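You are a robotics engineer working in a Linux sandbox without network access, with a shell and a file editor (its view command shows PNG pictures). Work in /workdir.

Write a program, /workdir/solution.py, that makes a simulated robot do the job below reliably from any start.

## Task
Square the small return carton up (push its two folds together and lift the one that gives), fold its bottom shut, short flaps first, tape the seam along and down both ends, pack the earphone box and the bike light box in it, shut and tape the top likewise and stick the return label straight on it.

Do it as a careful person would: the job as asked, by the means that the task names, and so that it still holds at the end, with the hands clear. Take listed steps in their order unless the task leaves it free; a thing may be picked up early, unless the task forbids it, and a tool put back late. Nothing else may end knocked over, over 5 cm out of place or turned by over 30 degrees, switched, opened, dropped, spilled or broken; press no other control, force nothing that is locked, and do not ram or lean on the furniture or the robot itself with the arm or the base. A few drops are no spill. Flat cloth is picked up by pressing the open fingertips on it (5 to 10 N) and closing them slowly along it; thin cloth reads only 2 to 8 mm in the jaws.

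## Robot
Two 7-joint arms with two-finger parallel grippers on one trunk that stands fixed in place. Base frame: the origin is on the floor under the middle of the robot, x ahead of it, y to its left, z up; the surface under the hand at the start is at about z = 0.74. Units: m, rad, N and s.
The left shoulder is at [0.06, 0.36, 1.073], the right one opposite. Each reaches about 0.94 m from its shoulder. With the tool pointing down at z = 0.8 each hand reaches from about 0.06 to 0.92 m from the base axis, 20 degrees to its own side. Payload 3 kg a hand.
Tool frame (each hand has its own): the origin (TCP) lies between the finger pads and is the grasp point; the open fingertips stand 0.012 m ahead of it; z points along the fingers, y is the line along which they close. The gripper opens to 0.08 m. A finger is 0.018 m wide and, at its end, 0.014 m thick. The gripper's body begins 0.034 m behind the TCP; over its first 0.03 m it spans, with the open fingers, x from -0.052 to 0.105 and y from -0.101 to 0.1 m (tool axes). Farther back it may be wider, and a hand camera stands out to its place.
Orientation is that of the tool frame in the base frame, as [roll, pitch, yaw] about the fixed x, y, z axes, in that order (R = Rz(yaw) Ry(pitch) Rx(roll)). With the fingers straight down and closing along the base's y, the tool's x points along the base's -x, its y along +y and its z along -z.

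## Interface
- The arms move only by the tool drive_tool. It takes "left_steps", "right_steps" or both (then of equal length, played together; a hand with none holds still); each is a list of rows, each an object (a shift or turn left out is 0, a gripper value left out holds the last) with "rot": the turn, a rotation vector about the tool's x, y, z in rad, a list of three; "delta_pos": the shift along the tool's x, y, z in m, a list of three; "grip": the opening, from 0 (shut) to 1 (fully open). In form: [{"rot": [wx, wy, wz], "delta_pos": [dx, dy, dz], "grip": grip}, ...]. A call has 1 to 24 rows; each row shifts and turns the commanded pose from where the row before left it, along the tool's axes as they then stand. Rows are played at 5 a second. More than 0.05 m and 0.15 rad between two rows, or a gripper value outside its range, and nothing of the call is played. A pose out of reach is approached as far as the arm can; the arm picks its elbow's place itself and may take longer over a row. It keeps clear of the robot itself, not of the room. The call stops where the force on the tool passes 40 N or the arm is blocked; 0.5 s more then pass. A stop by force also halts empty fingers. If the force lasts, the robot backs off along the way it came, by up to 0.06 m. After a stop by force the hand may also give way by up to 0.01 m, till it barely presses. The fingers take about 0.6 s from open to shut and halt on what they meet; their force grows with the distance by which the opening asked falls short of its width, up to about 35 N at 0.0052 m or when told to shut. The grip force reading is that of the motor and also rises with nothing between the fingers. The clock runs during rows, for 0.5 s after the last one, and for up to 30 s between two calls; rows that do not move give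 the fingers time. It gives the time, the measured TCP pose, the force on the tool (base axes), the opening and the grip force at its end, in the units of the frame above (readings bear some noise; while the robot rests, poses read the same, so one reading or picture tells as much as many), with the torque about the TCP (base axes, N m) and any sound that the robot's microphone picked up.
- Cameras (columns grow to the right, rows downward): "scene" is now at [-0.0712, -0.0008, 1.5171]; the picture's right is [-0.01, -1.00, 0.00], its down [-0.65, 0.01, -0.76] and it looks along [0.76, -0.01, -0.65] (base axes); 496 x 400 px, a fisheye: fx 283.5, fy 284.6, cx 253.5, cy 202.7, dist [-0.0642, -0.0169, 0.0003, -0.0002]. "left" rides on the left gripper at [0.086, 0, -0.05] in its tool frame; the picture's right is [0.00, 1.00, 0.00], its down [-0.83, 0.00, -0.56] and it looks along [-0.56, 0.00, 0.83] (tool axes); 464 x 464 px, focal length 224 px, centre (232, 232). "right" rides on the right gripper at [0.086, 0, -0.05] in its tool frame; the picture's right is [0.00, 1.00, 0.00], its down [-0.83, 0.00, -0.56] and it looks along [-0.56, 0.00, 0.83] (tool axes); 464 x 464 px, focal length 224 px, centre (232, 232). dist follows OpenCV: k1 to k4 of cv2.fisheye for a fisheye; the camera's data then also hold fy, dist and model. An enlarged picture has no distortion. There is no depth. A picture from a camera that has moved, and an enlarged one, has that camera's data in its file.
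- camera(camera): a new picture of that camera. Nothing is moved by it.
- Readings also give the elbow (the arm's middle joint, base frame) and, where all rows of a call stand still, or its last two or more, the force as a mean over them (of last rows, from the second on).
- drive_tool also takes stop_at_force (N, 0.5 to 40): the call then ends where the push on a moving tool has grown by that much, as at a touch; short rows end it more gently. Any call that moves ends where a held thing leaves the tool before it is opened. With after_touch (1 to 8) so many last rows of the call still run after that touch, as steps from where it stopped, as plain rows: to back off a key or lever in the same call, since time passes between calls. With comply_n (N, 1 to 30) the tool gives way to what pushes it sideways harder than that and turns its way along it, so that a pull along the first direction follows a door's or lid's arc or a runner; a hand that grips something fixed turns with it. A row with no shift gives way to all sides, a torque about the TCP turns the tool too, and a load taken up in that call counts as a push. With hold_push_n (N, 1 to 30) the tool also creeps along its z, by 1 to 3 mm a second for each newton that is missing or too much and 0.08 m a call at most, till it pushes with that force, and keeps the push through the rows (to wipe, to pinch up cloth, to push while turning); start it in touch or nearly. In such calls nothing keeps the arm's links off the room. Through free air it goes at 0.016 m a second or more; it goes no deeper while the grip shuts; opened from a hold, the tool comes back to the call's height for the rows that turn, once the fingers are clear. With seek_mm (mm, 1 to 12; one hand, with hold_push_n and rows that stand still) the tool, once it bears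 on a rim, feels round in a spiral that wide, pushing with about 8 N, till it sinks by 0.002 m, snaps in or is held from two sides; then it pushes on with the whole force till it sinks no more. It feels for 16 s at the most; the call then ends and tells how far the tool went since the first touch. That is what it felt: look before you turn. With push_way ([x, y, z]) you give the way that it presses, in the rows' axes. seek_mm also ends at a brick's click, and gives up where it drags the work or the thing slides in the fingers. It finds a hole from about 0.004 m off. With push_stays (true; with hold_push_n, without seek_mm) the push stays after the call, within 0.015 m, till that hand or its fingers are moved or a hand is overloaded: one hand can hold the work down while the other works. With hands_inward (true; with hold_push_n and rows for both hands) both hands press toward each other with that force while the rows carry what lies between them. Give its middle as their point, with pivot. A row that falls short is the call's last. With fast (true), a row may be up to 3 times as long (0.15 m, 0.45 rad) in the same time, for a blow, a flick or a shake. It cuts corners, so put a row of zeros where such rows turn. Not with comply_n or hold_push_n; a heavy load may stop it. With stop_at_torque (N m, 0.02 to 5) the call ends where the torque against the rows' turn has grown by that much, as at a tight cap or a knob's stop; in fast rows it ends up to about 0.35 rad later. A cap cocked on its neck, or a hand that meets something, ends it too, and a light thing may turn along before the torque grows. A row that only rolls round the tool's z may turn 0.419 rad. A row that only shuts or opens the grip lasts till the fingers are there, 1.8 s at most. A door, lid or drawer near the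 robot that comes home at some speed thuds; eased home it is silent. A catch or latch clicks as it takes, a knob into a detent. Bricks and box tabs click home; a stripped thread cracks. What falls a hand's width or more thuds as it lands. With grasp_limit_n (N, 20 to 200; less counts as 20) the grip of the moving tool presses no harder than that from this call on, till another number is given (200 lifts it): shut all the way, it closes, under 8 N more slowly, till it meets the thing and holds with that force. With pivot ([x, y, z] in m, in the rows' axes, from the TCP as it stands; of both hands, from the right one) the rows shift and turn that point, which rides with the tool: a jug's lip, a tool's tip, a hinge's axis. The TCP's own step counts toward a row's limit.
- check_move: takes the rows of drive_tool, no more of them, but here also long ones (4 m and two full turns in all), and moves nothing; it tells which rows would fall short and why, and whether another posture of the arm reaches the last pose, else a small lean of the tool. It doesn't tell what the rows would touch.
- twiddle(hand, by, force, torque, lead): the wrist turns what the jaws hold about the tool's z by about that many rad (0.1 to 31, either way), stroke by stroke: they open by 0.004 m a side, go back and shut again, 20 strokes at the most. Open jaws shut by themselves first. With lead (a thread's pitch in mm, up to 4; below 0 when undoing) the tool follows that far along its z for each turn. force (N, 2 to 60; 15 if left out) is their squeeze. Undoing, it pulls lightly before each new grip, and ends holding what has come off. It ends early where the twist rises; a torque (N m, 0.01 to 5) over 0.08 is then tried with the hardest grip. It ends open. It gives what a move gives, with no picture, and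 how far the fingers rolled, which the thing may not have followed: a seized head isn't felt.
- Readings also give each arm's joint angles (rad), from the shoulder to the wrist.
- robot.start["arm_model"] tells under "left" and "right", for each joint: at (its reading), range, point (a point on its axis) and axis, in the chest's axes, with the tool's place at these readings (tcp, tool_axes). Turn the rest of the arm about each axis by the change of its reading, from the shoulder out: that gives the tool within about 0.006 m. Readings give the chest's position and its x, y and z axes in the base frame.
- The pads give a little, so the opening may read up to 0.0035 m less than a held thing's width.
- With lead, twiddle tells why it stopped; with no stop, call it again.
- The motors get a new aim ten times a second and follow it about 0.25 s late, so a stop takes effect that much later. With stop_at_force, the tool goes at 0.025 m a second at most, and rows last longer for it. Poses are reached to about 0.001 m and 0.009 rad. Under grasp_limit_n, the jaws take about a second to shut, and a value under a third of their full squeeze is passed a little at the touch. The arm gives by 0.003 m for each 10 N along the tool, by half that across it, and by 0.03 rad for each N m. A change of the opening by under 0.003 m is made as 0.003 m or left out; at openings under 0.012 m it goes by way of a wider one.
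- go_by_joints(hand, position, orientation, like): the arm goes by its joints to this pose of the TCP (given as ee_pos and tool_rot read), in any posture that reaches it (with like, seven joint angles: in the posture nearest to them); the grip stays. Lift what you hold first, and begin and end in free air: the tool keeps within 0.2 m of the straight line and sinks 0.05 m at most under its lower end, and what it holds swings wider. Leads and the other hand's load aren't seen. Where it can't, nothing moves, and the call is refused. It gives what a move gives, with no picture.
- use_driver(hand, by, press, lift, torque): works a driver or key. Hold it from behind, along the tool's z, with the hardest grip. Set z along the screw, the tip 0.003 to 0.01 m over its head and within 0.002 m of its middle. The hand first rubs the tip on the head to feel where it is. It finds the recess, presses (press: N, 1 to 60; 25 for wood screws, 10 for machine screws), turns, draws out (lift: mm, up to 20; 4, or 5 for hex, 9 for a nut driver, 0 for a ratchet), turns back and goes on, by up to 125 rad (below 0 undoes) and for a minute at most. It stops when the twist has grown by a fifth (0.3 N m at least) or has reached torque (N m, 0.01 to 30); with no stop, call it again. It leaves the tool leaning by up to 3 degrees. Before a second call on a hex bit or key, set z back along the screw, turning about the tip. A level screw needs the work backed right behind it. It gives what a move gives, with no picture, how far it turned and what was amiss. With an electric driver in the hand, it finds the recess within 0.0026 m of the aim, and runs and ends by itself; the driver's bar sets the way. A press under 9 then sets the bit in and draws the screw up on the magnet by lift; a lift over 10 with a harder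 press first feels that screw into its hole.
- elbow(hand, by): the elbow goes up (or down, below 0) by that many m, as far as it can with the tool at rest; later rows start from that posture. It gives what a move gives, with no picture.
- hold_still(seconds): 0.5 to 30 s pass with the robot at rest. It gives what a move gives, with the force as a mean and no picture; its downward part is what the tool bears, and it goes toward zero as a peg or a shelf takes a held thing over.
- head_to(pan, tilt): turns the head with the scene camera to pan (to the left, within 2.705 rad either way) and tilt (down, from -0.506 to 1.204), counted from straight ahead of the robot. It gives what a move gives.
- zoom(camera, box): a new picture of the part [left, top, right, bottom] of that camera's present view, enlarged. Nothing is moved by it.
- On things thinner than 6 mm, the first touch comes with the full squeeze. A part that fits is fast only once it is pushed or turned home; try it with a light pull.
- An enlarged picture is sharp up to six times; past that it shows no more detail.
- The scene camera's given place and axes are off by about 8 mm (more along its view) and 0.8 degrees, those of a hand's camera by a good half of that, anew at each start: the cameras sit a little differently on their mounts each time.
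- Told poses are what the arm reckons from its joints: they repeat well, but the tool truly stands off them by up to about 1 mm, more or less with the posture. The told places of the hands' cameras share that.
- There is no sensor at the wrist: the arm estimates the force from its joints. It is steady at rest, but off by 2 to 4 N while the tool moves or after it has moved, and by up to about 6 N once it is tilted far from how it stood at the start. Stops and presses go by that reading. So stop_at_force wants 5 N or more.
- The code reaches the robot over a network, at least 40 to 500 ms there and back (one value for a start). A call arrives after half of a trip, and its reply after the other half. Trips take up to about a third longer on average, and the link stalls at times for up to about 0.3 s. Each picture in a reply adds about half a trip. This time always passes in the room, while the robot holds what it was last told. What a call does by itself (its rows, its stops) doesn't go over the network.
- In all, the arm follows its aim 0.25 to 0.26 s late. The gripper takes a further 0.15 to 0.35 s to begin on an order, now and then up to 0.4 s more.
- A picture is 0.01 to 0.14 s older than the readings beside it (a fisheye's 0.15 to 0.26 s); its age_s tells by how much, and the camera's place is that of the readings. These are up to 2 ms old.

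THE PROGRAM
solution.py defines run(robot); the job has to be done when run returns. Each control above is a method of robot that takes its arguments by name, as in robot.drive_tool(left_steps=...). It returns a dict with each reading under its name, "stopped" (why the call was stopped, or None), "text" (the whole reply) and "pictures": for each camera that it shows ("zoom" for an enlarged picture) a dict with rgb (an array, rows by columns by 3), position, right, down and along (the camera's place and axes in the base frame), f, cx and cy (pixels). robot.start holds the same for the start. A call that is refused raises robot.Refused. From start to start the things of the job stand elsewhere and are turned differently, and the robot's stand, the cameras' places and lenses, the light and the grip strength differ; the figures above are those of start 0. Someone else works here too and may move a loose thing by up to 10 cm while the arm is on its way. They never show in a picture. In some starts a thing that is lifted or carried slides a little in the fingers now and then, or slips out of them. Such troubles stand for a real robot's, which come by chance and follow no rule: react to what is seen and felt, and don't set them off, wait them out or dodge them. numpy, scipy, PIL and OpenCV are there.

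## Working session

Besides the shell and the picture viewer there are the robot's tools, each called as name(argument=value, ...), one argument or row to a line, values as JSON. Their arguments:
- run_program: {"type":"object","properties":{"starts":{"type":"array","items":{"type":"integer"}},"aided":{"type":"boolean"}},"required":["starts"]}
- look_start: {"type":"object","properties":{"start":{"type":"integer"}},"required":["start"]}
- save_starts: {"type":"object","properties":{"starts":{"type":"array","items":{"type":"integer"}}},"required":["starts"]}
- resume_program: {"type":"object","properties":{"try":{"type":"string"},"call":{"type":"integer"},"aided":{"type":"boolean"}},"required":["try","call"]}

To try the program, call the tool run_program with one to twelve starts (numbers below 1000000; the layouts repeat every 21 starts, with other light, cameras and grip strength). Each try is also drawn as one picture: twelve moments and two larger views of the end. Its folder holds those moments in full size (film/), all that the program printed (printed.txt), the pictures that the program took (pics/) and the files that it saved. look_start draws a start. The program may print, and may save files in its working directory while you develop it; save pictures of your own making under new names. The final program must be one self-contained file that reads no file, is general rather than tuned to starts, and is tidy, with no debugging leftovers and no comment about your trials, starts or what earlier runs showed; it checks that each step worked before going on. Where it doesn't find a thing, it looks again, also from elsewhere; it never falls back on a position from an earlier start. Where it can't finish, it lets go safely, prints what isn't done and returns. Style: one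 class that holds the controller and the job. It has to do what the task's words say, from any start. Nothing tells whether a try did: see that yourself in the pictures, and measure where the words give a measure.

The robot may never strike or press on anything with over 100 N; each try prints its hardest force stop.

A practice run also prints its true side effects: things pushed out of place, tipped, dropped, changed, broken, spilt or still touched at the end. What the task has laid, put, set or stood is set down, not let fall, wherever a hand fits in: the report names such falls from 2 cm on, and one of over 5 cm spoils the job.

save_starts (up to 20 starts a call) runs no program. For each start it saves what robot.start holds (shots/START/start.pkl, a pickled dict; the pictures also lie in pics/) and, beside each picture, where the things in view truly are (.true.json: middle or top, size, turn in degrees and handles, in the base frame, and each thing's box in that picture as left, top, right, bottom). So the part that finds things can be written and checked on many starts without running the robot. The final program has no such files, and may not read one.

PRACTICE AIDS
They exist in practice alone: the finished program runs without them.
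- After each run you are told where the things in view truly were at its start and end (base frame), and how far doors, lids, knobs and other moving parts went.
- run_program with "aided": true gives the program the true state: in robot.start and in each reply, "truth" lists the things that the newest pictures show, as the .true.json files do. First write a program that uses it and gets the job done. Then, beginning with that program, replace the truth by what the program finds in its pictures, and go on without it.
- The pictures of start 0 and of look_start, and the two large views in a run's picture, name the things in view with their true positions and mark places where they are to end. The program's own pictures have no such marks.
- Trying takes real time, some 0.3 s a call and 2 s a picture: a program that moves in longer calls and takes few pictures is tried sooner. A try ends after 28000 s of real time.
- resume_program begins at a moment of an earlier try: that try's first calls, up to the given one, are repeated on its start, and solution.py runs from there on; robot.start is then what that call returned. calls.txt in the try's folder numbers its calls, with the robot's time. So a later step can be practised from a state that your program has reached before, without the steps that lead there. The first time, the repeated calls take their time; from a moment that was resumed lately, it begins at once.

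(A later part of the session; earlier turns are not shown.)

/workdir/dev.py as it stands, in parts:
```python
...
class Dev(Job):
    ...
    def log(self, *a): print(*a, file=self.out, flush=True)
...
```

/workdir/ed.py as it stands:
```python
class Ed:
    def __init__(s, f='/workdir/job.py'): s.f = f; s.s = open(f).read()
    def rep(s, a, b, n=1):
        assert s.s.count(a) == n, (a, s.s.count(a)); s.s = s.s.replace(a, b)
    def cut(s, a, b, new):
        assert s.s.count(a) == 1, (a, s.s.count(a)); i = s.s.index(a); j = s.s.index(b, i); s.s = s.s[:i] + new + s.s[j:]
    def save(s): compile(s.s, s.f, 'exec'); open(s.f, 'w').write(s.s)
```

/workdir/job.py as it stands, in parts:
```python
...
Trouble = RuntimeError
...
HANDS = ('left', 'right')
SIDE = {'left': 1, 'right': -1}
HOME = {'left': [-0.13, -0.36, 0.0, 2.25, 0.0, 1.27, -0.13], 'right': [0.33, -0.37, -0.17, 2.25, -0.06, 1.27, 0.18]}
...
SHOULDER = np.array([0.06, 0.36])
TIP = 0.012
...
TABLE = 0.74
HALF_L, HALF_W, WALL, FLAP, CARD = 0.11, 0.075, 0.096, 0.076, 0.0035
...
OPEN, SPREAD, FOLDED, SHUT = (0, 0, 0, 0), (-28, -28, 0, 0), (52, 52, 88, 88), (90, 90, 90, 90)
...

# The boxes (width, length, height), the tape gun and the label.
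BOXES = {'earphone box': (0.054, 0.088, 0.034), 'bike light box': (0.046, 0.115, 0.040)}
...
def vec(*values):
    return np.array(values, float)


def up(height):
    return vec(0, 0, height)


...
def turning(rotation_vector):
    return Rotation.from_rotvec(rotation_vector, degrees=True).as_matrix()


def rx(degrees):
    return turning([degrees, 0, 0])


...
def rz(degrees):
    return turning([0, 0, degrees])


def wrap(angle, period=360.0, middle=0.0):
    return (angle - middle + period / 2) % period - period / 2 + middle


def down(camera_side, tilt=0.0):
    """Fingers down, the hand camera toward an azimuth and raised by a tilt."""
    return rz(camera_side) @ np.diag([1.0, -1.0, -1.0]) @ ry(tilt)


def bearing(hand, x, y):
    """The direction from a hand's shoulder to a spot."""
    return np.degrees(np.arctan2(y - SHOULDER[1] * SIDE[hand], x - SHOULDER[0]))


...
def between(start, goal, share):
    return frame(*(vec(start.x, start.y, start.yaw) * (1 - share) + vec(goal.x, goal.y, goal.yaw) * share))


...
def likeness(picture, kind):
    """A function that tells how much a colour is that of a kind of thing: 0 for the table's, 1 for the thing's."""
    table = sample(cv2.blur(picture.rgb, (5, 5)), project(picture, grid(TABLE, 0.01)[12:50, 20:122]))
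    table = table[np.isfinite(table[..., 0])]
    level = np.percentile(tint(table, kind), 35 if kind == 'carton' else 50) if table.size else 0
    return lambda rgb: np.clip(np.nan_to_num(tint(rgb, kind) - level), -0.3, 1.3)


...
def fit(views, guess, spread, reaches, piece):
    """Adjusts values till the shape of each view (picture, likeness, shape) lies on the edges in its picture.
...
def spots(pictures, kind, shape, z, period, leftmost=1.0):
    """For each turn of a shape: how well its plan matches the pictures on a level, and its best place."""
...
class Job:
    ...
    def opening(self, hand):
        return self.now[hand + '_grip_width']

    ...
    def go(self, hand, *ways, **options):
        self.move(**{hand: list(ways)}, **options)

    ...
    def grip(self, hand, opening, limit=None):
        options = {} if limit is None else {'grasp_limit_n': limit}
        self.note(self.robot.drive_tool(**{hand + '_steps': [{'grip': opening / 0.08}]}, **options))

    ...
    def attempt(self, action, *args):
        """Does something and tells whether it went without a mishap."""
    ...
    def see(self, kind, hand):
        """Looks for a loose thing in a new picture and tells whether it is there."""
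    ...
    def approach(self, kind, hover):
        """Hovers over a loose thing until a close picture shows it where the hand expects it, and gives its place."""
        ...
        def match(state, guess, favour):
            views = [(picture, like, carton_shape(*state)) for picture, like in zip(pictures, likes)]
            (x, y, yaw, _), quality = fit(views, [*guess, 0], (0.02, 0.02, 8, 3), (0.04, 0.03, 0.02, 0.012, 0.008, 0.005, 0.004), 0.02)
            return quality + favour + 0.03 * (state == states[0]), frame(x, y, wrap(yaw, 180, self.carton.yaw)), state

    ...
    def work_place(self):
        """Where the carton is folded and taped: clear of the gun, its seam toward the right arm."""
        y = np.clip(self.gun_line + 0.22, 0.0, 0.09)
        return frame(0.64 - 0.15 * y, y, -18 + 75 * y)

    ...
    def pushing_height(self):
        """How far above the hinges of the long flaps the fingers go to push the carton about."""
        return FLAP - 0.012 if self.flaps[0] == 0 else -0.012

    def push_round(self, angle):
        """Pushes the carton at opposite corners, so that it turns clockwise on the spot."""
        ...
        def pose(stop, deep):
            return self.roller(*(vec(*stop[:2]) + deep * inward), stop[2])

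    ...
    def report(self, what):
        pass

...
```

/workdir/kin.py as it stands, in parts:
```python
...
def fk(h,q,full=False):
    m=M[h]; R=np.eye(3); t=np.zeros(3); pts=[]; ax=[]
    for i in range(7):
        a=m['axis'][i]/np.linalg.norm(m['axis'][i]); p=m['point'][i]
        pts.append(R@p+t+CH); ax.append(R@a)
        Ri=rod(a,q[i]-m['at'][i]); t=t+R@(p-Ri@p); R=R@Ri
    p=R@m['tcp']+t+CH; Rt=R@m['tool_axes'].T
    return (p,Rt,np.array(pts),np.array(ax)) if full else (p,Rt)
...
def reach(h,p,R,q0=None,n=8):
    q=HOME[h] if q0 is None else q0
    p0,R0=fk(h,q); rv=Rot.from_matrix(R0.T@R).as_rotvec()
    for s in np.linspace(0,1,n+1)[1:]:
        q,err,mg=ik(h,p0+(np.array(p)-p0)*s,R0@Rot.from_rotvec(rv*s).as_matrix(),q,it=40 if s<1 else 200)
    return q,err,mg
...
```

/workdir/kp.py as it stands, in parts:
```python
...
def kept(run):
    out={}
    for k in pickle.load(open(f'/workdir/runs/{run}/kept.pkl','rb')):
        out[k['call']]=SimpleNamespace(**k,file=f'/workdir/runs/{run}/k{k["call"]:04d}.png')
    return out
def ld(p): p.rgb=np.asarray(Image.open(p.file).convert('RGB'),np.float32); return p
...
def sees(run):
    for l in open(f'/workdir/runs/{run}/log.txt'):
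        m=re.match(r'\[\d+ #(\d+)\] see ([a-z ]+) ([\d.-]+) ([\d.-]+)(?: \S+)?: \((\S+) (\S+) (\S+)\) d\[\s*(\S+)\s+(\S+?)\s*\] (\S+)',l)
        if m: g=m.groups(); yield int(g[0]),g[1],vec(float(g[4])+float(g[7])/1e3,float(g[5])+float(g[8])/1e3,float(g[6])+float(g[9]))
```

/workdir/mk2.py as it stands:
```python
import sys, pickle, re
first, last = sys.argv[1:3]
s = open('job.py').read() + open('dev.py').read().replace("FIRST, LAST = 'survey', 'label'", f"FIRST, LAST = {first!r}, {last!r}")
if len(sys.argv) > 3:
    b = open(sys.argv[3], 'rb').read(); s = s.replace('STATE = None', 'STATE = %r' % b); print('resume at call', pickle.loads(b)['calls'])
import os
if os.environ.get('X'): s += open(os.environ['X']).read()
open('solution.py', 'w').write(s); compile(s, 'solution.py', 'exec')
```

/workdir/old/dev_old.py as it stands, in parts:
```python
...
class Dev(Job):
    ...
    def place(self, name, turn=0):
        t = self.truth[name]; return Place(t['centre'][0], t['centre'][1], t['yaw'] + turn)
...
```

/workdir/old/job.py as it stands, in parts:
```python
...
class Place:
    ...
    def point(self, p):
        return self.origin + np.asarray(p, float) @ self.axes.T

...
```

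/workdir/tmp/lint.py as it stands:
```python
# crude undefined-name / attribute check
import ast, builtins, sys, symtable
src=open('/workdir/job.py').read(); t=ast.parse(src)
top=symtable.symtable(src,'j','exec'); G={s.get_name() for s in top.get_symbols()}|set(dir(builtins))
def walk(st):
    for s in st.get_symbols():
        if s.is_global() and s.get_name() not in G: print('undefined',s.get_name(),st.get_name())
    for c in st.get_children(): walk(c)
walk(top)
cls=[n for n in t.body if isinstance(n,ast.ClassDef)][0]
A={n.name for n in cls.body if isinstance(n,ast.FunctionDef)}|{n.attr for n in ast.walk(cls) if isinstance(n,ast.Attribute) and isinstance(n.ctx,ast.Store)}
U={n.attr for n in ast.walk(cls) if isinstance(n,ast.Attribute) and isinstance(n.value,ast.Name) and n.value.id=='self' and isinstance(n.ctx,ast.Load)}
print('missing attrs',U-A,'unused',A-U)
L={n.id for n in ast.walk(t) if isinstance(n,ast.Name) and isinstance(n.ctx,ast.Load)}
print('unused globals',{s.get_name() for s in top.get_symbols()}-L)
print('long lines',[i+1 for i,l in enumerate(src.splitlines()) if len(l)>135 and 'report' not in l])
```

View /workdir/tmp/a.png

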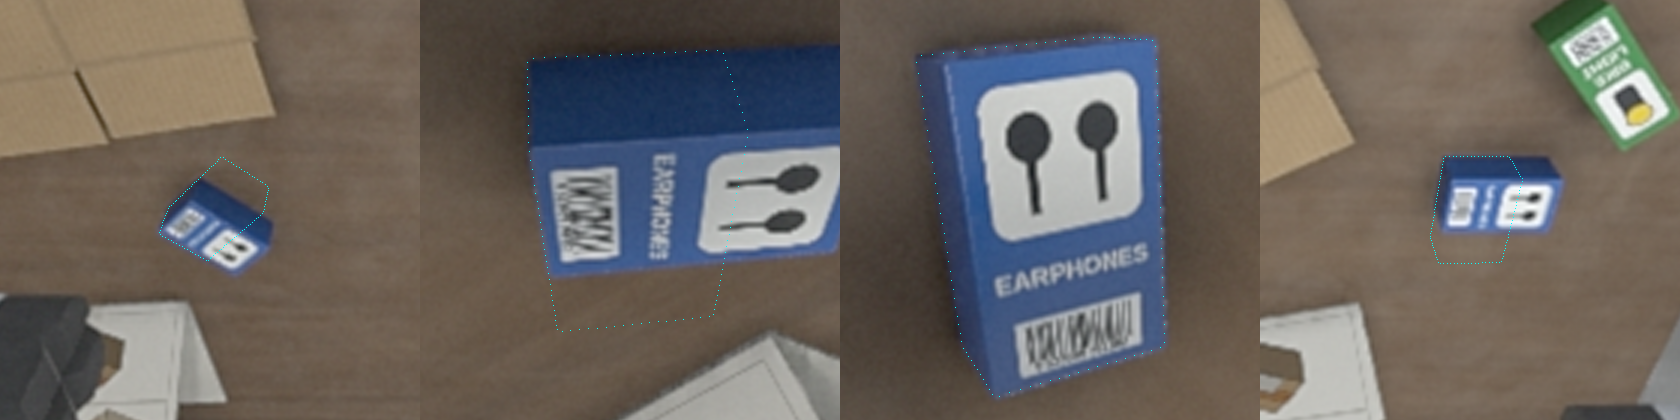

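```bash
cd /workdir && cp job.py tmp/job_064.py && cat > tmp/e1.py <<'E'
import sys; sys.path.insert(0,'/workdir')
from ed import Ed
e=Ed()
e.rep('''def frame(x, y, yaw, z=0.0):''','''def stretch(hand, x, y):
    """The distance from a hand's shoulder to a spot, seen from above."""
    return np.hypot(y - SHOULDER[1] * SIDE[hand], x - SHOULDER[0])


def pressing(hand, point, camera_side):
    """The pose of a shut hand whose fingertips bear on a point; it leans as far as the reach needs."""
    lean = np.clip((stretch(hand, *point[:2]) - 0.76) / 0.003, 0, 40)
    axes = turning(rz(bearing(hand, *point[:2])) @ vec(0, -lean, 0)) @ down(camera_side)
    return point - TIP * axes[:, 2] + up(abs(axes[2, :2]) @ vec(0.009, 0.011)), axes, 0.0


def frame(x, y, yaw, z=0.0):''')
e.cut('''        score, guess = max(spots([picture], kind, shape, level, period, self.gun_line''','''        found = score > 0.3 and''','''        guesses = spots([picture], kind, shape, level, period, self.gun_line - 0.05 if kind == 'label' else 1.0)
        crosswise = [(score, guess) for score, guess in guesses if abs(wrap(guess[2] - max(guesses)[1][2], period)) > 60]
        views, reaches = [(picture, likeness(picture, kind), shape)], (0.018, 0.012, 0.008, 0.005, 0.004, 0.003)
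        fits = [(score, guess, *fit(views, guess, (0.02, 0.02, 10), reaches, 0.008)) for score, guess in (max(guesses), max(crosswise))]
        score, guess, values, quality = max(fits, key=lambda found: found[0] + found[3])
''')
e.rep('''            lean = np.clip((np.linalg.norm(box.origin[:2] - SHOULDER) - 0.765) / 0.0042, 0, 28)''','''            lean = np.clip((stretch('left', box.x, box.y) - 0.765) / 0.0042, 0, 15)''')
e.rep('''    def take_box(self, name, tilt=None):''','''    def draw_box_nearer(self, name):
        """Presses on a box that lies too far off for a grip and slides it within reach."""
        def on_top(box, height):
            return pressing('left', box.point(up(TABLE + BOXES[name][2] + height)), bearing('left', box.x, box.y) + 10)

        def hover(box):
            p, axes, _ = on_top(box, 0.06)
            self.go('left', (p - 0.06 * axes[:, 2], axes), rest=2, slack=0.05)

        self.go('left', (vec(0.6, 0.36, 1.02), down(100), 0.08))
        start = self.approach(name, hover)
        goal = frame(0.84, np.clip(start.y + 0.15, 0.2, max(start.y, 0.3)), 0)
        goal = frame(*(SHOULDER + (goal.origin[:2] - SHOULDER) * 0.785 / stretch('left', goal.x, goal.y)), 0)
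        self.go('left', on_top(start, 0.012), step=0.015, rest=2)
        self.go('left', on_top(start, -0.002), step=0.004, rest=2)
        self.report('box pressed')
        self.go('left', *[on_top(between(start, goal, share), -0.002) for share in np.linspace(0.1, 1, 10)], step=0.012, rest=1)
        self.report('box drawn')
        self.go('left', on_top(goal, 0.08), step=0.02)

    def take_box(self, name, tilt=None):''')
e.rep('''            if self.things[name].y > nearest and self.things[name].x < 0.81:
                return
            if tries_left:
                self.attempt(move_box)''','''            box = self.things[name]
            if box.y > nearest and box.x < 0.81:
                return
            if tries_left:
                self.attempt(self.draw_box_nearer if stretch('left', box.x, box.y) > 0.818 else self.move_box, name)''')
e.rep('''    def set_aside(self, name, nearest):
        """Sees to it that a box lies within easy reach and no farther right than a line."""
        def move_box():
            self.take_box(name)
            self.carried.set_down()

        for tries_left in range(5, -1, -1):''','''    def move_box(self, name):
        self.take_box(name)
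        self.carried.set_down()

    def set_aside(self, name, nearest):
        """Sees to it that a box lies within easy reach and no farther right than a line."""
        for tries_left in range(7, -1, -1):''')
e.rep('''            return {hand: (place.point(vec(0, 0.125 * SIDE[hand], TABLE + 2 * CARD + TIP + height)), down(90 * SIDE[hand]), 0.0)
                    for hand in HANDS}''','''            return {hand: pressing(hand, place.point(vec(-0.02, 0.125 * SIDE[hand], TABLE + 2 * CARD + height)), 90 * SIDE[hand])
                    for hand in HANDS}''')
e.cut('''    def pushing_height(self):''','''    def push_round(self, angle):''','''    def tow(self):
        """Takes the open carton by its right long flap and slides it to the work place."""
        start, goal, lean = self.carton, self.work_place(), rx(-self.flaps[1])

        def on_flap(place, lift=0.0, opening=None):
            return place.pose(vec(0, -HALF_W, self.rim) + lean @ vec(0, -CARD / 2, FLAP - 0.016 + lift), lean @ down(180), opening)

        self.go('right', on_flap(start, 0.08, 0.05))
        self.go('right', on_flap(start), step=0.015, rest=1)
        self.grip('right', 0.0, limit=30)
        self.report('towing')
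        if abs(self.opening('right') - CARD) > 0.0025:
            raise Trouble('the flap is not between the fingers')
        self.go('right', *[on_flap(between(start, goal, share)) for share in np.linspace(0.1, 1, 10)], step=0.012, turn=0.08, rest=2)
        self.carton = goal
        self.grip('right', 0.04)
        self.go('right', on_flap(goal, 0.06), step=0.02)

''')
e.rep('''self.rim + self.pushing_height() + lift)
            finger''','''self.rim - 0.012 + lift)
            finger''')
e.rep('''self.rim + self.pushing_height() + lift),''','''self.rim - 0.012 + lift),''')
e.rep('''            if self.carton.yaw - goal.yaw > 25:
''','''            if self.flaps in (OPEN, SPREAD):
                self.attempt(self.tow)
            elif self.carton.yaw - goal.yaw > 25:
''')
e.save()
E
python3 tmp/e1.py && python3 tmp/lint.py; cat > tmp/k2.py <<'E'
import sys; sys.path.insert(0,'/workdir')
import kin, job, numpy as np, pickle, json, glob
from job import *
np.set_printoptions(precision=2,suppress=True,linewidth=200)
def wr(h,q):
    pts=kin.fk(h,q,True)[2]; return np.linalg.norm(pts[5]-pts[1])
for x,y in ((.896,.134),(.892,.083),(.935,.289),(.909,.134),(.93,.15),(.874,.115)):
    for hgt in (.0,.012):
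        p,A,_=pressing('left',vec(x,y,TABLE+.034+hgt),bearing('left',x,y)+10)
        q,e,m=kin.reach('left',vec(.6,.36,1.02),down(100),q0=np.array(HOME['left']))
        q,e,m=kin.reach('left',p,A,q0=q)
        print(x,y,'r %.3f err %.4f margin %.2f wr %.3f'%(stretch('left',x,y),e,m,wr('left',q)),q)
for x,y,yaw in ((.697,.163,29),(.745,.16,29),(.745,-.07,-29)):
    for h in HANDS:
      for hgt in (0,.12):
        p,A,_=pressing(h,frame(x,y,yaw).point(vec(-.02,.125*SIDE[h],TABLE+.007+hgt)),90*SIDE[h])
        q,e,m=kin.reach(h,p,A,q0=np.array(HOME[h]))
        print(h,x,y,'r %.3f err %.4f margin %.2f wr %.3f'%(stretch(h,*p[:2]),e,m,wr(h,q)),q)
E
python3 tmp/k2.py
```

```text
missing attrs set() unused {'__init__', 'run', 'set_down'}
unused globals {'run'}
long lines [545, 875]
0.896 0.134 r 0.866 err 0.0000 margin 0.46 wr 0.691 [ 0.07  1.26  0.27  1.03 -0.58  0.28 -2.64]
0.896 0.134 r 0.866 err 0.0000 margin 0.50 wr 0.688 [ 0.07  1.23  0.27  1.06 -0.57  0.29 -2.65]
0.892 0.083 r 0.877 err 0.0000 margin 0.41 wr 0.698 [ 0.13  1.32  0.29  0.96 -0.65  0.24 -2.6 ]
0.892 0.083 r 0.877 err 0.0000 margin 0.44 wr 0.695 [ 0.12  1.29  0.29  0.99 -0.65  0.24 -2.6 ]
0.935 0.289 r 0.878 err 0.0000 margin 0.41 wr 0.698 [-0.09  1.31  0.24  0.96 -0.56  0.22 -2.64]
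0.935 0.289 r 0.878 err 0.0000 margin 0.45 wr 0.695 [-0.09  1.28  0.24  0.99 -0.56  0.22 -2.64]
0.909 0.134 r 0.879 err 0.0000 margin 0.40 wr 0.699 [ 0.07  1.33  0.28  0.95 -0.63  0.23 -2.61]
0.909 0.134 r 0.879 err 0.0000 margin 0.44 wr 0.696 [ 0.07  1.29  0.28  0.98 -0.63  0.23 -2.61]
0.93 0.15 r 0.895 err 0.0000 margin 0.29 wr 0.712 [ 0.08  1.44  0.32  0.75 -0.57  0.31 -2.71]
0.93 0.15 r 0.895 err 0.0000 margin 0.34 wr 0.710 [ 0.07  1.39  0.31  0.8  -0.58  0.3  -2.69]
0.874 0.115 r 0.850 err 0.0000 margin 0.52 wr 0.684 [ 0.1   1.2   0.28  1.1  -0.52  0.36 -2.69]
0.874 0.115 r 0.850 err 0.0000 margin 0.55 wr 0.681 [ 0.09  1.17  0.28  1.13 -0.51  0.37 -2.69]
left 0.697 0.163 r 0.567 err 0.0000 margin 0.92 wr 0.492 [ 0.05  0.62  0.11  2.11 -0.16  0.42 -1.29]
left 0.697 0.163 r 0.567 err 0.0000 margin 0.88 wr 0.480 [ 0.07  0.34  0.1   2.16 -0.06  0.64 -1.36]
right 0.697 0.163 r 0.789 err 0.0000 margin 0.61 wr 0.677 [ 0.48  1.12  0.08  1.16 -0.1   0.68 -0.99]
right 0.697 0.163 r 0.789 err 0.0000 margin 0.84 wr 0.665 [ 0.49  0.89  0.06  1.25 -0.06  0.82 -1.  ]
left 0.745 0.16 r 0.615 err 0.0000 margin 1.02 wr 0.539 [ 0.03  0.71  0.13  1.92 -0.17  0.52 -1.3 ]
left 0.745 0.16 r 0.615 err 0.0000 margin 1.07 wr 0.527 [ 0.05  0.46  0.12  1.97 -0.08  0.72 -1.35]
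right 0.745 0.16 r 0.826 err 0.0000 margin 0.54 wr 0.681 [ 0.42  1.19  0.11  1.13 -0.2   0.42 -0.96]
right 0.745 0.16 r 0.826 err 0.0000 margin 0.79 wr 0.664 [ 0.43  0.93  0.09  1.26 -0.13  0.53 -1.  ]
left 0.745 -0.07 r 0.790 err 0.0000 margin 0.59 wr 0.678 [ 0.24  1.14  0.25  1.15 -0.33  0.7  -1.01]
left 0.745 -0.07 r 0.790 err 0.0000 margin 0.82 wr 0.666 [ 0.22  0.91  0.26  1.25 -0.27  0.83 -1.04]
right 0.745 -0.07 r 0.636 err 0.0000 margin 0.98 wr 0.558 [ 0.35  0.75 -0.04  1.84  0.06  0.56 -1.3 ]
right 0.745 -0.07 r 0.636 err 0.0000 margin 1.15 wr 0.548 [ 0.4   0.51 -0.1   1.88  0.07  0.75 -1.31]
```

```bash
cd /workdir && cat > tmp/e1.py <<'E'
import sys; sys.path.insert(0,'/workdir')
from ed import Ed
e=Ed()
e.cut('''        goal = frame(0.84, np.clip(start.y''','''        self.go('left', on_top(start, 0.012)''','''        goal = frame(0.83, max(start.y, 0.26), 0)
''')
e.rep('''        fits = [(score, guess, *fit(views, guess, (0.02, 0.02, 10), reaches, 0.008)) for score, guess in (max(guesses), max(crosswise))]
''','''        fits = [(score, guess, *fit(views, guess, (0.02, 0.02, 10), reaches, 0.008))
                for score, guess in (max(guesses), max(crosswise))]
''')
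e.save()
E
python3 tmp/e1.py && cat > tmp/s5.py <<'E'
import sys; sys.path.insert(0,'/workdir')
from kp import *
# re-run see on kept pictures
class J(Job):
    def __init__(s): s.things={}; s.gun_line=-.25
    def picture(s,h): return s.p
    def report(s,w): s.w=w
j=J()
for run in sys.argv[1:]:
    K=kept(run)
    for l in open(f'/workdir/runs/{run}/log.txt'):
        m=re.match(r'\[\d+ #(\d+)\] see ([a-z ]+) ([\d.-]+) ([\d.-]+) (\S+): \((\S+) (\S+) (\S+)\)',l)
        if not m: continue
        g=m.groups(); j.p=ld(K[int(g[0])]); j.things={}
        if g[1]=='tape gun': pass
        j.see(g[1],'x'); t=j.things.get(g[1])
        if t and g[1]=='tape gun' and int(g[0])<20: j.gun_line=t.y
        if not t or abs(wrap(t.yaw-float(g[7]),180))>1 or abs(t.x-float(g[5]))>.002: print(run,g,'->',j.w,t and (round(t.x,3),round(t.y,3),round(t.yaw,1)))
E
python3 tmp/s5.py 064_start8 064_start1 064_start7 064_start15 062_start0 062_start18; python3 mk2.py survey label
```

```text
064_start8 ('20', 'earphone box', '0.58', '0.43', 'True', '0.873', '0.137', '137.4') -> see earphone box 0.56 1.00 True (np.float64(0.897), np.float64(0.138), np.float64(47.1))
064_start8 ('26', 'earphone box', '0.58', '0.43', 'True', '0.873', '0.137', '137.1') -> see earphone box 0.56 1.00 True (np.float64(0.897), np.float64(0.138), np.float64(47.5))
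064_start8 ('29', 'earphone box', '0.66', '0.43', 'True', '0.897', '0.107', '137.0') -> see earphone box 0.60 1.00 True (np.float64(0.897), np.float64(0.132), np.float64(47.6))
064_start8 ('31', 'earphone box', '0.66', '0.45', 'True', '0.896', '0.108', '137.3') -> see earphone box 0.58 1.00 True (np.float64(0.895), np.float64(0.132), np.float64(47.2))
064_start8 ('39', 'earphone box', '0.57', '0.43', 'True', '0.887', '0.138', '139.2') -> see earphone box 0.57 1.00 True (np.float64(0.91), np.float64(0.139), np.float64(49.9))
064_start8 ('43', 'earphone box', '0.62', '0.43', 'True', '0.911', '0.109', '139.2') -> see earphone box 0.58 1.00 True (np.float64(0.91), np.float64(0.133), np.float64(49.7))
064_start8 ('45', 'earphone box', '0.64', '0.48', 'True', '0.911', '0.110', '139.8') -> see earphone box 0.57 1.00 True (np.float64(0.909), np.float64(0.134), np.float64(49.5))
064_start8 ('52', 'earphone box', '0.58', '0.36', 'True', '0.902', '0.124', '145.0') -> see earphone box 0.57 0.98 True (np.float64(0.911), np.float64(0.139), np.float64(50.0))
064_start8 ('56', 'earphone box', '0.62', '0.48', 'True', '0.912', '0.110', '139.5') -> see earphone box 0.58 1.00 True (np.float64(0.91), np.float64(0.134), np.float64(49.5))
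064_start8 ('74', 'earphone box', '0.57', '0.41', 'True', '0.914', '0.117', '144.5') -> see earphone box 0.57 1.00 True (np.float64(0.911), np.float64(0.139), np.float64(49.6))
064_start8 ('78', 'earphone box', '0.65', '0.43', 'True', '0.912', '0.109', '139.6') -> see earphone box 0.57 1.00 True (np.float64(0.91), np.float64(0.133), np.float64(50.0))
064_start8 ('85', 'earphone box', '0.58', '0.36', 'True', '0.902', '0.124', '145.0') -> see earphone box 0.57 1.00 True (np.float64(0.912), np.float64(0.139), np.float64(49.7))
064_start1 ('39', 'earphone box', '0.55', '0.32', 'True', '0.758', '0.484', '0.0') -> see earphone box 0.51 1.00 True (np.float64(0.756), np.float64(0.504), np.float64(90.6))
064_start15 ('319', 'tape gun', '0.28', '0.17', 'False', '0.812', '-0.190', '11.4') -> see tape gun 0.28 0.17 False None
064_start15 ('321', 'tape gun', '0.24', '0.15', 'False', '0.812', '-0.190', '11.4') -> see tape gun 0.21 0.30 False None
064_start15 ('323', 'tape gun', '0.31', '0.17', 'False', '0.812', '-0.190', '11.4') -> see tape gun 0.31 0.17 False None
064_start15 ('325', 'tape gun', '0.32', '0.17', 'False', '0.812', '-0.190', '11.4') -> see tape gun 0.32 0.17 False None
064_start15 ('329', 'tape gun', '0.04', '0.07', 'False', '0.812', '-0.190', '11.4') -> see tape gun 0.04 0.09 False None
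064_start15 ('331', 'tape gun', '0.40', '0.23', 'False', '0.812', '-0.190', '11.4') -> see tape gun 0.40 0.23 False None
064_start15 ('333', 'tape gun', '0.01', '0.07', 'False', '0.812', '-0.190', '11.4') -> see tape gun 0.01 0.16 False None
064_start15 ('335', 'tape gun', '0.01', '0.02', 'False', '0.812', '-0.190', '11.4') -> see tape gun 0.01 0.02 False None
```

run_program(
  starts=[1,8,3,16,4,2,5,6,7,10,13,19],
  aided=true,
)

```text
start 1: the program ran to its end; ended at 438 s after 201 calls; force stops 0; side effects: rt gun on the floor; pressed on wall right step with the arm or base; picture: runs/065_start1/film.png
truly, at the start (base frame, m): small return carton middle [0.658, 0.227, 0.742], turned -62.0 degrees; earphone box middle [0.612, 0.441, 0.757], turned 65.0 degrees; small return carton inside top [0.621, 0.207, 0.818], turned -62.0 degrees; bike light box middle [0.643, 0.555, 0.76], turned -48.0 degrees; return label middle [0.635, -0.325, 0.815], turned -113.0 degrees; small return carton back bottom flap middle [0.653, 0.055, 0.751], turned to 0.0 degrees (shut 90.0, open 0.0); small return carton left bottom flap middle [0.569, 0.219, 0.748], turned to 0.0 degrees (shut 90.0, open 0.0); small return carton left wall middle [0.642, 0.258, 0.748], turned to 2.0 degrees (shut 90.0, open 0.0); small return carton front bottom flap middle [0.582, 0.187, 0.742], turned to 0.0 degrees (shut 90.0, open 0.0); small return carton back wall middle [0.729, 0.095, 0.751], turned to 178.0 degrees (shut 90.0, open 0.0); small return carton left top flap middle [0.714, 0.297, 0.748], turned to 0.0 degrees (shut 90.0, open 0.0); small return carton back top flap middle [0.805, 0.136, 0.751], turned to 0.0 degrees (shut 90.0, open 0.0); small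 return carton front top flap middle [0.734, 0.268, 0.742], turned to 0.0 degrees (shut 90.0, open 0.0)
truly, at the end (base frame, m): small return carton middle [0.802, 0.065, 0.864], turned -152.0 degrees; earphone box middle [0.76, 0.499, 0.757], turned 0.0 degrees; small return carton inside top [0.838, -0.003, 0.906], turned -152.0 degrees; bike light box middle [0.643, 0.555, 0.76], turned -48.0 degrees; return label middle [0.635, -0.325, 0.815], turned -113.0 degrees; small return carton right bottom flap middle [0.771, -0.04, 0.908], turned to 90.1 degrees (shut 90.0, open 0.0); small return carton right wall middle [0.737, -0.057, 0.864], turned to 87.7 degrees (shut 90.0, open 0.0)
truly, parts that move: small return carton back bottom flap turns from 90 (shut) to 0 (open) degrees: 0 at the start, -2.2 to 90.3 on the way, 90.2 at the end; small return carton left bottom flap turns from 90 (shut) to 0 (open) degrees: 0 at the start, 0 to 123.6 on the way, 89.9 at the end; small return carton left wall turns from 90 (shut) to 0 (open) degrees: 2 at the start, 2 to 135 on the way, 87.4 at the end; small return carton front bottom flap turns from 90 (shut) to 0 (open) degrees: 0 at the start, 0 to 90.2 on the way, 90.2 at the end; small return carton back wall turns from 90 (shut) to 0 (open) degrees: 178 at the start, 45 to 178 on the way, 92.6 at the end; small return carton left top flap turns from 90 (shut) to 0 (open) degrees: 0 at the start, 0 to 0 on the way, -0 at the end; small return carton back top flap turns from 90 (shut) to 0 (open) degrees: 0 at the start, -0.2 to 1.4 on the way, 1.4 at the end; small return carton front top flap turns from 90 (shut) to 0 (open) degrees: 0 at the start, 0 to 2.7 on the way, 0.9 at the end
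Mishap: stopped in row 4 (right hand): the arm was blocked (forearm on something outside); the commanded pose is now the measured one
While letting go: stopped in row 4 (right hand): the arm was blocked (forearm on something outside); the commanded pose is now the measured one
While letting go: stopped in row 2 (right hand): the arm was blocked (forearm on something outside); the commanded pose is now the measured one
While letting go: stopped in row 2 (right hand): the arm was blocked (forearm on something outside); the commanded pose is now the measured one
Mishap: stopped in row 3 (right hand): the arm was blocked (forearm on something outside); the commanded pose is now the measured one
While letting go: stopped in row 2 (right hand): the arm was blocked (forearm on something outside); the commanded pose is now the measured one
While letting go: stopped in row 2 (right hand): the arm was blocked (forearm on something outside); the commanded pose is now the measured one
The tape gun is not back in its place.
FAILED in tape1 RuntimeError('stopped in row 3 (right hand): the arm was blocked (forearm on something outside); the commanded pose is now the measured one')
While letting go: stopped in row 2 (right hand): the arm was blocked (forearm on something outside); the commanded pose is now the measured one
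While letting go: stopped in row 2 (right hand): the arm was blocked (forearm on something outside); the commanded pose is now the measured one

start 8: the program ran to its end; ended at 939 s after 448 calls; force stops 0; side effects: none; picture: runs/065_start8/film.png
truly, at the start (base frame, m): small return carton middle [0.667, 0.074, 0.742], turned -80.0 degrees; earphone box middle [0.896, 0.134, 0.757], turned -43.0 degrees; small return carton inside top [0.625, 0.067, 0.818], turned -80.0 degrees; bike light box middle [0.772, 0.453, 0.76], turned -126.0 degrees; return label middle [0.779, -0.524, 0.815], turned -82.0 degrees; red tape gun middle [0.759, -0.287, 0.769], turned 6.0 degrees; small return carton right bottom flap middle [0.616, -0.123, 0.744], turned to -0.0 degrees (shut 90.0, open 0.0); small return carton back bottom flap middle [0.607, -0.089, 0.751], turned to 0.0 degrees (shut 90.0, open 0.0); small return carton back wall middle [0.692, -0.074, 0.751], turned to 178.0 degrees (shut 90.0, open 0.0); small return carton back top flap middle [0.777, -0.06, 0.751], turned to 0.0 degrees (shut 90.0, open 0.0); small return carton left bottom flap middle [0.58, 0.094, 0.748], turned to 0.0 degrees (shut 90.0, open 0.0); small return carton left wall middle [0.661, 0.108, 0.748], turned to 2.0 degrees (shut 90.0, open 0.0); small return carton front bottom flap middle [0.582, 0.059, 0.742], turned to 0.0 degrees (shut 90.0, open 0.0); label feeder middle [0.811, -0.52, 0.777], turned -82.0 degrees; small return carton left top flap middle [0.742, 0.122, 0.748], turned to 0.0 degrees (shut 90.0, open 0.0)
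truly, at the end (base frame, m): small return carton middle [0.667, 0.074, 0.79], turned -18.0 degrees; return label middle [0.654, 0.037, 0.84], turned -109.0 degrees; small return carton left top flap middle [0.575, 0.025, 0.834], turned to 89.9 degrees (shut 90.0, open 0.0); small return carton back top flap middle [0.635, -0.037, 0.838], turned to 90.0 degrees (shut 90.0, open 0.0); small return carton front top flap middle [0.655, 0.038, 0.838], turned to 90.2 degrees (shut 90.0, open 0.0)
truly, parts that move: small return carton right bottom flap turns from 90 (shut) to 0 (open) degrees: -0 at the start, -0.3 to 116 on the way, 89.7 at the end; small return carton back bottom flap turns from 90 (shut) to 0 (open) degrees: 0 at the start, -2.2 to 90.2 on the way, 90 at the end; small return carton back wall turns from 90 (shut) to 0 (open) degrees: 178 at the start, 45 to 178 on the way, 91.8 at the end; small return carton back top flap turns from 90 (shut) to 0 (open) degrees: 0 at the start, -52.4 to 90.1 on the way, 90 at the end; small return carton left bottom flap turns from 90 (shut) to 0 (open) degrees: 0 at the start, 0 to 121.6 on the way, 89.7 at the end; small return carton left wall turns from 90 (shut) to 0 (open) degrees: 2 at the start, 2 to 135 on the way, 88.2 at the end; small return carton front bottom flap turns from 90 (shut) to 0 (open) degrees: 0 at the start, -0.6 to 90.3 on the way, 90 at the end; small return carton left top flap turns from 90 (shut) to 0 (open) degrees: 0 at the start, -0.4 to 115.1 on the way, 89.9 at the end
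DONE up to label

start 3: the program ran to its end; ended at 982 s after 492 calls; force stops 0; side effects: none; picture: runs/065_start3/film.png
truly, at the start (base frame, m): earphone box middle [0.612, 0.407, 0.757], turned 27.0 degrees; small return carton inside top [0.653, 0.105, 0.818], turned -90.0 degrees; bike light box middle [0.892, 0.083, 0.76], turned -93.0 degrees; return label middle [0.738, -0.425, 0.815], turned -90.0 degrees; red tape gun middle [0.719, -0.262, 0.769], turned 0.0 degrees; small return carton back bottom flap middle [0.609, -0.045, 0.751], turned to 0.0 degrees (shut 90.0, open 0.0); small return carton back wall middle [0.695, -0.045, 0.751], turned to 178.0 degrees (shut 90.0, open 0.0); small return carton left bottom flap middle [0.613, 0.14, 0.748], turned to 0.0 degrees (shut 90.0, open 0.0); small return carton back top flap middle [0.781, -0.045, 0.751], turned to 0.0 degrees (shut 90.0, open 0.0); small return carton front bottom flap middle [0.609, 0.105, 0.742], turned to 0.0 degrees (shut 90.0, open 0.0); label feeder middle [0.771, -0.425, 0.777], turned -90.0 degrees; small return carton left wall middle [0.695, 0.14, 0.748], turned to 2.0 degrees (shut 90.0, open 0.0); small return carton left top flap middle [0.777, 0.14, 0.748], turned to 0.0 degrees (shut 90.0, open 0.0); small return carton front top flap middle [0.781, 0.105, 0.742], turned to 0.0 degrees (shut 90.0, open 0.0)
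truly, at the end (base frame, m): small return carton middle [0.662, 0.077, 0.79], turned -19.0 degrees; bike light box middle [0.641, 0.01, 0.797], turned -18.0 degrees; return label middle [0.738, -0.425, 0.815], turned -90.0 degrees; small return carton back top flap middle [0.627, -0.041, 0.861], turned to 52.8 degrees (shut 90.0, open 0.0); small return carton front top flap middle [0.652, 0.048, 0.861], turned to 52.7 degrees (shut 90.0, open 0.0); small return carton left top flap middle [0.57, 0.028, 0.835], turned to 88.5 degrees (shut 90.0, open 0.0)
truly, parts that move: small return carton back bottom flap turns from 90 (shut) to 0 (open) degrees: 0 at the start, -2.2 to 90.3 on the way, 90 at the end; small return carton back wall turns from 90 (shut) to 0 (open) degrees: 178 at the start, 45 to 178 on the way, 91.9 at the end; small return carton left bottom flap turns from 90 (shut) to 0 (open) degrees: 0 at the start, -0.1 to 122 on the way, 89.7 at the end; small return carton back top flap turns from 90 (shut) to 0 (open) degrees: 0 at the start, -51.8 to 90 on the way, 52.8 at the end; small return carton front bottom flap turns from 90 (shut) to 0 (open) degrees: 0 at the start, -0.4 to 90.2 on the way, 90 at the end; small return carton left wall turns from 90 (shut) to 0 (open) degrees: 2 at the start, 2 to 135 on the way, 88.1 at the end; small return carton left top flap turns from 90 (shut) to 0 (open) degrees: 0 at the start, 0 to 112.7 on the way, 88.5 at the end; small return carton front top flap turns from 90 (shut) to 0 (open) degrees: 0 at the start, -52.8 to 90 on the way, 52.7 at the end
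Mishap: the tape does not take on the near end
Mishap: stopped in row 9 (right hand): the held thing left the tool; the commanded pose is now the measured one
Mishap: the tape gun is not to be seen
The tape gun is not back in its place.
Mishap: the earphone box is not in the hand
Mishap: the tape gun is not to be seen
Mishap: the tape gun is not to be seen
The tape gun is not back in its place.
FAILED in tape2 RuntimeError('the tape gun cannot be brought back to its place')

start 16: the program ran to its end; ended at 1512 s after 624 calls; force stops 0; side effects: none; picture: runs/065_start16/film.png
truly, at the start (base frame, m): small return carton middle [0.658, 0.023, 0.742], turned -71.0 degrees; earphone box middle [0.874, 0.115, 0.757], turned 29.0 degrees; small return carton inside top [0.618, 0.01, 0.818], turned -71.0 degrees; bike light box middle [0.725, 0.267, 0.76], turned 105.0 degrees; return label middle [0.627, -0.506, 0.815], turned -86.0 degrees; small return carton back bottom flap middle [0.624, -0.146, 0.751], turned to 0.0 degrees (shut 90.0, open 0.0); red tape gun middle [0.752, -0.32, 0.769], turned -4.0 degrees; small return carton back wall middle [0.706, -0.119, 0.751], turned to 178.0 degrees (shut 90.0, open 0.0); label feeder middle [0.66, -0.503, 0.777], turned -86.0 degrees; small return carton front bottom flap middle [0.576, -0.005, 0.742], turned to 0.0 degrees (shut 90.0, open 0.0); small return carton back top flap middle [0.788, -0.091, 0.751], turned to 0.0 degrees (shut 90.0, open 0.0); small return carton left bottom flap middle [0.568, 0.03, 0.748], turned to 0.0 degrees (shut 90.0, open 0.0); small return carton left top flap middle [0.724, 0.083, 0.748], turned to 0.0 degrees (shut 90.0, open 0.0); small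 return carton left wall middle [0.646, 0.057, 0.748], turned to 2.0 degrees (shut 90.0, open 0.0)
truly, at the end (base frame, m): small return carton middle [0.664, 0.081, 0.79], turned -18.0 degrees; return label middle [0.627, -0.506, 0.815], turned -86.0 degrees; small return carton left top flap middle [0.573, 0.032, 0.834], turned to 89.7 degrees (shut 90.0, open 0.0); small return carton front top flap middle [0.652, 0.045, 0.838], turned to 90.1 degrees (shut 90.0, open 0.0); small return carton back top flap middle [0.633, -0.03, 0.838], turned to 90.0 degrees (shut 90.0, open 0.0)
truly, parts that move: small return carton back bottom flap turns from 90 (shut) to 0 (open) degrees: 0 at the start, -2.2 to 90.3 on the way, 90 at the end; small return carton back wall turns from 90 (shut) to 0 (open) degrees: 178 at the start, 45 to 178 on the way, 92.2 at the end; small return carton front bottom flap turns from 90 (shut) to 0 (open) degrees: 0 at the start, -0.3 to 90.3 on the way, 90 at the end; small return carton back top flap turns from 90 (shut) to 0 (open) degrees: 0 at the start, -53.6 to 90.3 on the way, 90 at the end; small return carton left bottom flap turns from 90 (shut) to 0 (open) degrees: 0 at the start, 0 to 119.6 on the way, 89.7 at the end; small return carton left top flap turns from 90 (shut) to 0 (open) degrees: 0 at the start, -0.4 to 119.4 on the way, 89.7 at the end; small return carton left wall turns from 90 (shut) to 0 (open) degrees: 2 at the start, 2 to 135 on the way, 87.8 at the end; small return carton front top flap turns from 90 (shut) to 0 (open) degrees: 0 at the start, -53 to 90.2 on the way, 90.1 at the end
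Mishap: the label does not stay in its place
Mishap: the label does not stay in its place
Mishap: the label does not stay in its place
FAILED in label RuntimeError('the label cannot be stuck on')

start 4: the program ran to its end; ended at 279 s after 155 calls; force stops 0; side effects: none; picture: runs/065_start4/film.png
truly, at the start (base frame, m): small return carton middle [0.655, 0.216, 0.742], turned -69.0 degrees; earphone box middle [0.607, 0.414, 0.757], turned -32.0 degrees; small return carton inside top [0.615, 0.2, 0.818], turned -69.0 degrees; bike light box middle [0.798, 0.469, 0.76], turned -116.0 degrees; return label middle [0.718, -0.36, 0.815], turned -64.0 degrees; small return carton back bottom flap middle [0.629, 0.045, 0.751], turned to 0.0 degrees (shut 90.0, open 0.0); small return carton right bottom flap middle [0.646, 0.013, 0.744], turned to -0.0 degrees (shut 90.0, open 0.0); small return carton back wall middle [0.709, 0.076, 0.751], turned to 178.0 degrees (shut 90.0, open 0.0); red tape gun middle [0.738, -0.129, 0.769], turned -5.0 degrees; small return carton front bottom flap middle [0.574, 0.184, 0.742], turned to 0.0 degrees (shut 90.0, open 0.0); small return carton left bottom flap middle [0.565, 0.218, 0.748], turned to 0.0 degrees (shut 90.0, open 0.0); small return carton left wall middle [0.642, 0.248, 0.748], turned to 2.0 degrees (shut 90.0, open 0.0); small return carton back top flap middle [0.79, 0.108, 0.751], turned to 0.0 degrees (shut 90.0, open 0.0); label feeder middle [0.748, -0.346, 0.777], turned -64.0 degrees; small return carton left top flap middle [0.719, 0.278, 0.748], turned to 0.0 degrees (shut 90.0, open 0.0)
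truly, at the end (base frame, m): small return carton middle [0.642, 0.178, 0.864], turned 175.0 degrees; earphone box middle [0.63, 0.524, 0.757], turned -1.0 degrees; small return carton inside top [0.636, 0.101, 0.906], turned 175.0 degrees; bike light box middle [0.76, 0.523, 0.76], turned 180.0 degrees; return label middle [0.718, -0.36, 0.815], turned -64.0 degrees; small return carton front bottom flap middle [0.642, 0.178, 0.95], turned to 0.0 degrees (shut 90.0, open 0.0); small return carton right bottom flap middle [0.525, 0.111, 0.946], turned to -0.0 degrees (shut 90.0, open 0.0); small return carton right wall middle [0.525, 0.111, 0.864], turned to 90.3 degrees (shut 90.0, open 0.0); small return carton back bottom flap middle [0.63, 0.025, 0.95], turned to -0.1 degrees (shut 90.0, open 0.0); small return carton left bottom flap middle [0.747, 0.091, 0.946], turned to 0.2 degrees (shut 90.0, open 0.0); small return carton right top flap middle [0.525, 0.111, 0.782], turned to 0.0 degrees (shut 90.0, open 0.0); small return carton back wall middle [0.63, 0.025, 0.864], turned to 89.7 degrees (shut 90.0, open 0.0); small return carton front top flap middle [0.642, 0.178, 0.778], turned to 0.3 degrees (shut 90.0, open 0.0); small return carton left wall middle [0.748, 0.091, 0.864], turned to 90.3 degrees (shut 90.0, open 0.0)
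truly, parts that move: small return carton back bottom flap turns from 90 (shut) to 0 (open) degrees: 0 at the start, -2.1 to 0.1 on the way, -0.1 at the end; small return carton right bottom flap turns from 90 (shut) to 0 (open) degrees: -0 at the start, -0.4 to -0 on the way, -0 at the end; small return carton back wall turns from 90 (shut) to 0 (open) degrees: 178 at the start, 45 to 178 on the way, 89.7 at the end; small return carton front bottom flap turns from 90 (shut) to 0 (open) degrees: 0 at the start, 0 to 0.1 on the way, 0 at the end; small return carton left bottom flap turns from 90 (shut) to 0 (open) degrees: 0 at the start, 0 to 0.3 on the way, 0.2 at the end; small return carton left wall turns from 90 (shut) to 0 (open) degrees: 2 at the start, 2 to 135 on the way, 90.3 at the end; small return carton back top flap turns from 90 (shut) to 0 (open) degrees: 0 at the start, 0 to 0.1 on the way, 0.1 at the end; small return carton left top flap turns from 90 (shut) to 0 (open) degrees: 0 at the start, 0 to 0 on the way, 0 at the end
Mishap: the right hand cannot reach its aim
Mishap: the right hand cannot reach its aim
Mishap: the right hand cannot reach its aim
FAILED in fold1 RuntimeError('the flaps do not stay as they are bent')

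start 2: the program ran to its end; ended at 1005 s after 450 calls; force stops 0; side effects: none; picture: runs/065_start2/film.png
truly, at the start (base frame, m): small return carton middle [0.673, 0.07, 0.742], turned -75.0 degrees; earphone box middle [0.629, 0.406, 0.757], turned -59.0 degrees; small return carton inside top [0.632, 0.059, 0.818], turned -75.0 degrees; bike light box middle [0.731, 0.257, 0.76], turned -91.0 degrees; return label middle [0.729, -0.461, 0.815], turned -100.0 degrees; small return carton left wall middle [0.664, 0.104, 0.748], turned to 2.0 degrees (shut 90.0, open 0.0); small return carton back bottom flap middle [0.628, -0.097, 0.751], turned to 0.0 degrees (shut 90.0, open 0.0); small return carton left top flap middle [0.744, 0.125, 0.748], turned to 0.0 degrees (shut 90.0, open 0.0); small return carton left bottom flap middle [0.584, 0.082, 0.748], turned to 0.0 degrees (shut 90.0, open 0.0); small return carton front top flap middle [0.756, 0.092, 0.742], turned to 0.0 degrees (shut 90.0, open 0.0); small return carton front bottom flap middle [0.59, 0.047, 0.742], turned to 0.0 degrees (shut 90.0, open 0.0); small return carton back wall middle [0.712, -0.075, 0.751], turned to 178.0 degrees (shut 90.0, open 0.0); red tape gun middle [0.705, -0.257, 0.769], turned 11.0 degrees; small return carton back top flap middle [0.795, -0.053, 0.751], turned to 0.0 degrees (shut 90.0, open 0.0)
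truly, at the end (base frame, m): small return carton middle [0.665, 0.075, 0.79], turned -19.0 degrees; return label middle [0.653, 0.038, 0.84], turned -108.0 degrees; small return carton left top flap middle [0.574, 0.027, 0.834], turned to 89.8 degrees (shut 90.0, open 0.0); small return carton back top flap middle [0.633, -0.036, 0.838], turned to 89.8 degrees (shut 90.0, open 0.0); small return carton front top flap middle [0.653, 0.039, 0.838], turned to 90.1 degrees (shut 90.0, open 0.0)
truly, parts that move: small return carton left wall turns from 90 (shut) to 0 (open) degrees: 2 at the start, 2 to 135 on the way, 87.7 at the end; small return carton back bottom flap turns from 90 (shut) to 0 (open) degrees: 0 at the start, -2.2 to 90.2 on the way, 90 at the end; small return carton left top flap turns from 90 (shut) to 0 (open) degrees: 0 at the start, 0 to 113.6 on the way, 89.8 at the end; small return carton left bottom flap turns from 90 (shut) to 0 (open) degrees: 0 at the start, -0.3 to 118.2 on the way, 89.7 at the end; small return carton front top flap turns from 90 (shut) to 0 (open) degrees: 0 at the start, -53 to 90.2 on the way, 90.1 at the end; small return carton front bottom flap turns from 90 (shut) to 0 (open) degrees: 0 at the start, 0 to 90.3 on the way, 90 at the end; small return carton back wall turns from 90 (shut) to 0 (open) degrees: 178 at the start, 45 to 178 on the way, 92.3 at the end; small return carton back top flap turns from 90 (shut) to 0 (open) degrees: 0 at the start, -52 to 90 on the way, 89.8 at the end
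DONE up to label

start 5: the program ran to its end; ended at 1025 s after 458 calls; force stops 1, the hardest at 40 N; side effects: none; picture: runs/065_start5/film.png
truly, at the start (base frame, m): earphone box middle [0.874, 0.263, 0.757], turned 32.0 degrees; small return carton inside top [0.62, 0.2, 0.818], turned -83.0 degrees; bike light box middle [0.654, 0.399, 0.76], turned 148.0 degrees; return label middle [0.817, -0.381, 0.815], turned -128.0 degrees; small return carton left bottom flap middle [0.576, 0.23, 0.748], turned to 0.0 degrees (shut 90.0, open 0.0); small return carton front bottom flap middle [0.576, 0.195, 0.742], turned to 0.0 degrees (shut 90.0, open 0.0); small return carton back bottom flap middle [0.595, 0.046, 0.751], turned to 0.0 degrees (shut 90.0, open 0.0); small return carton left wall middle [0.658, 0.24, 0.748], turned to 2.0 degrees (shut 90.0, open 0.0); small return carton back wall middle [0.68, 0.056, 0.751], turned to 178.0 degrees (shut 90.0, open 0.0); small return carton left top flap middle [0.74, 0.25, 0.748], turned to 0.0 degrees (shut 90.0, open 0.0); small return carton front top flap middle [0.748, 0.216, 0.742], turned to 0.0 degrees (shut 90.0, open 0.0)
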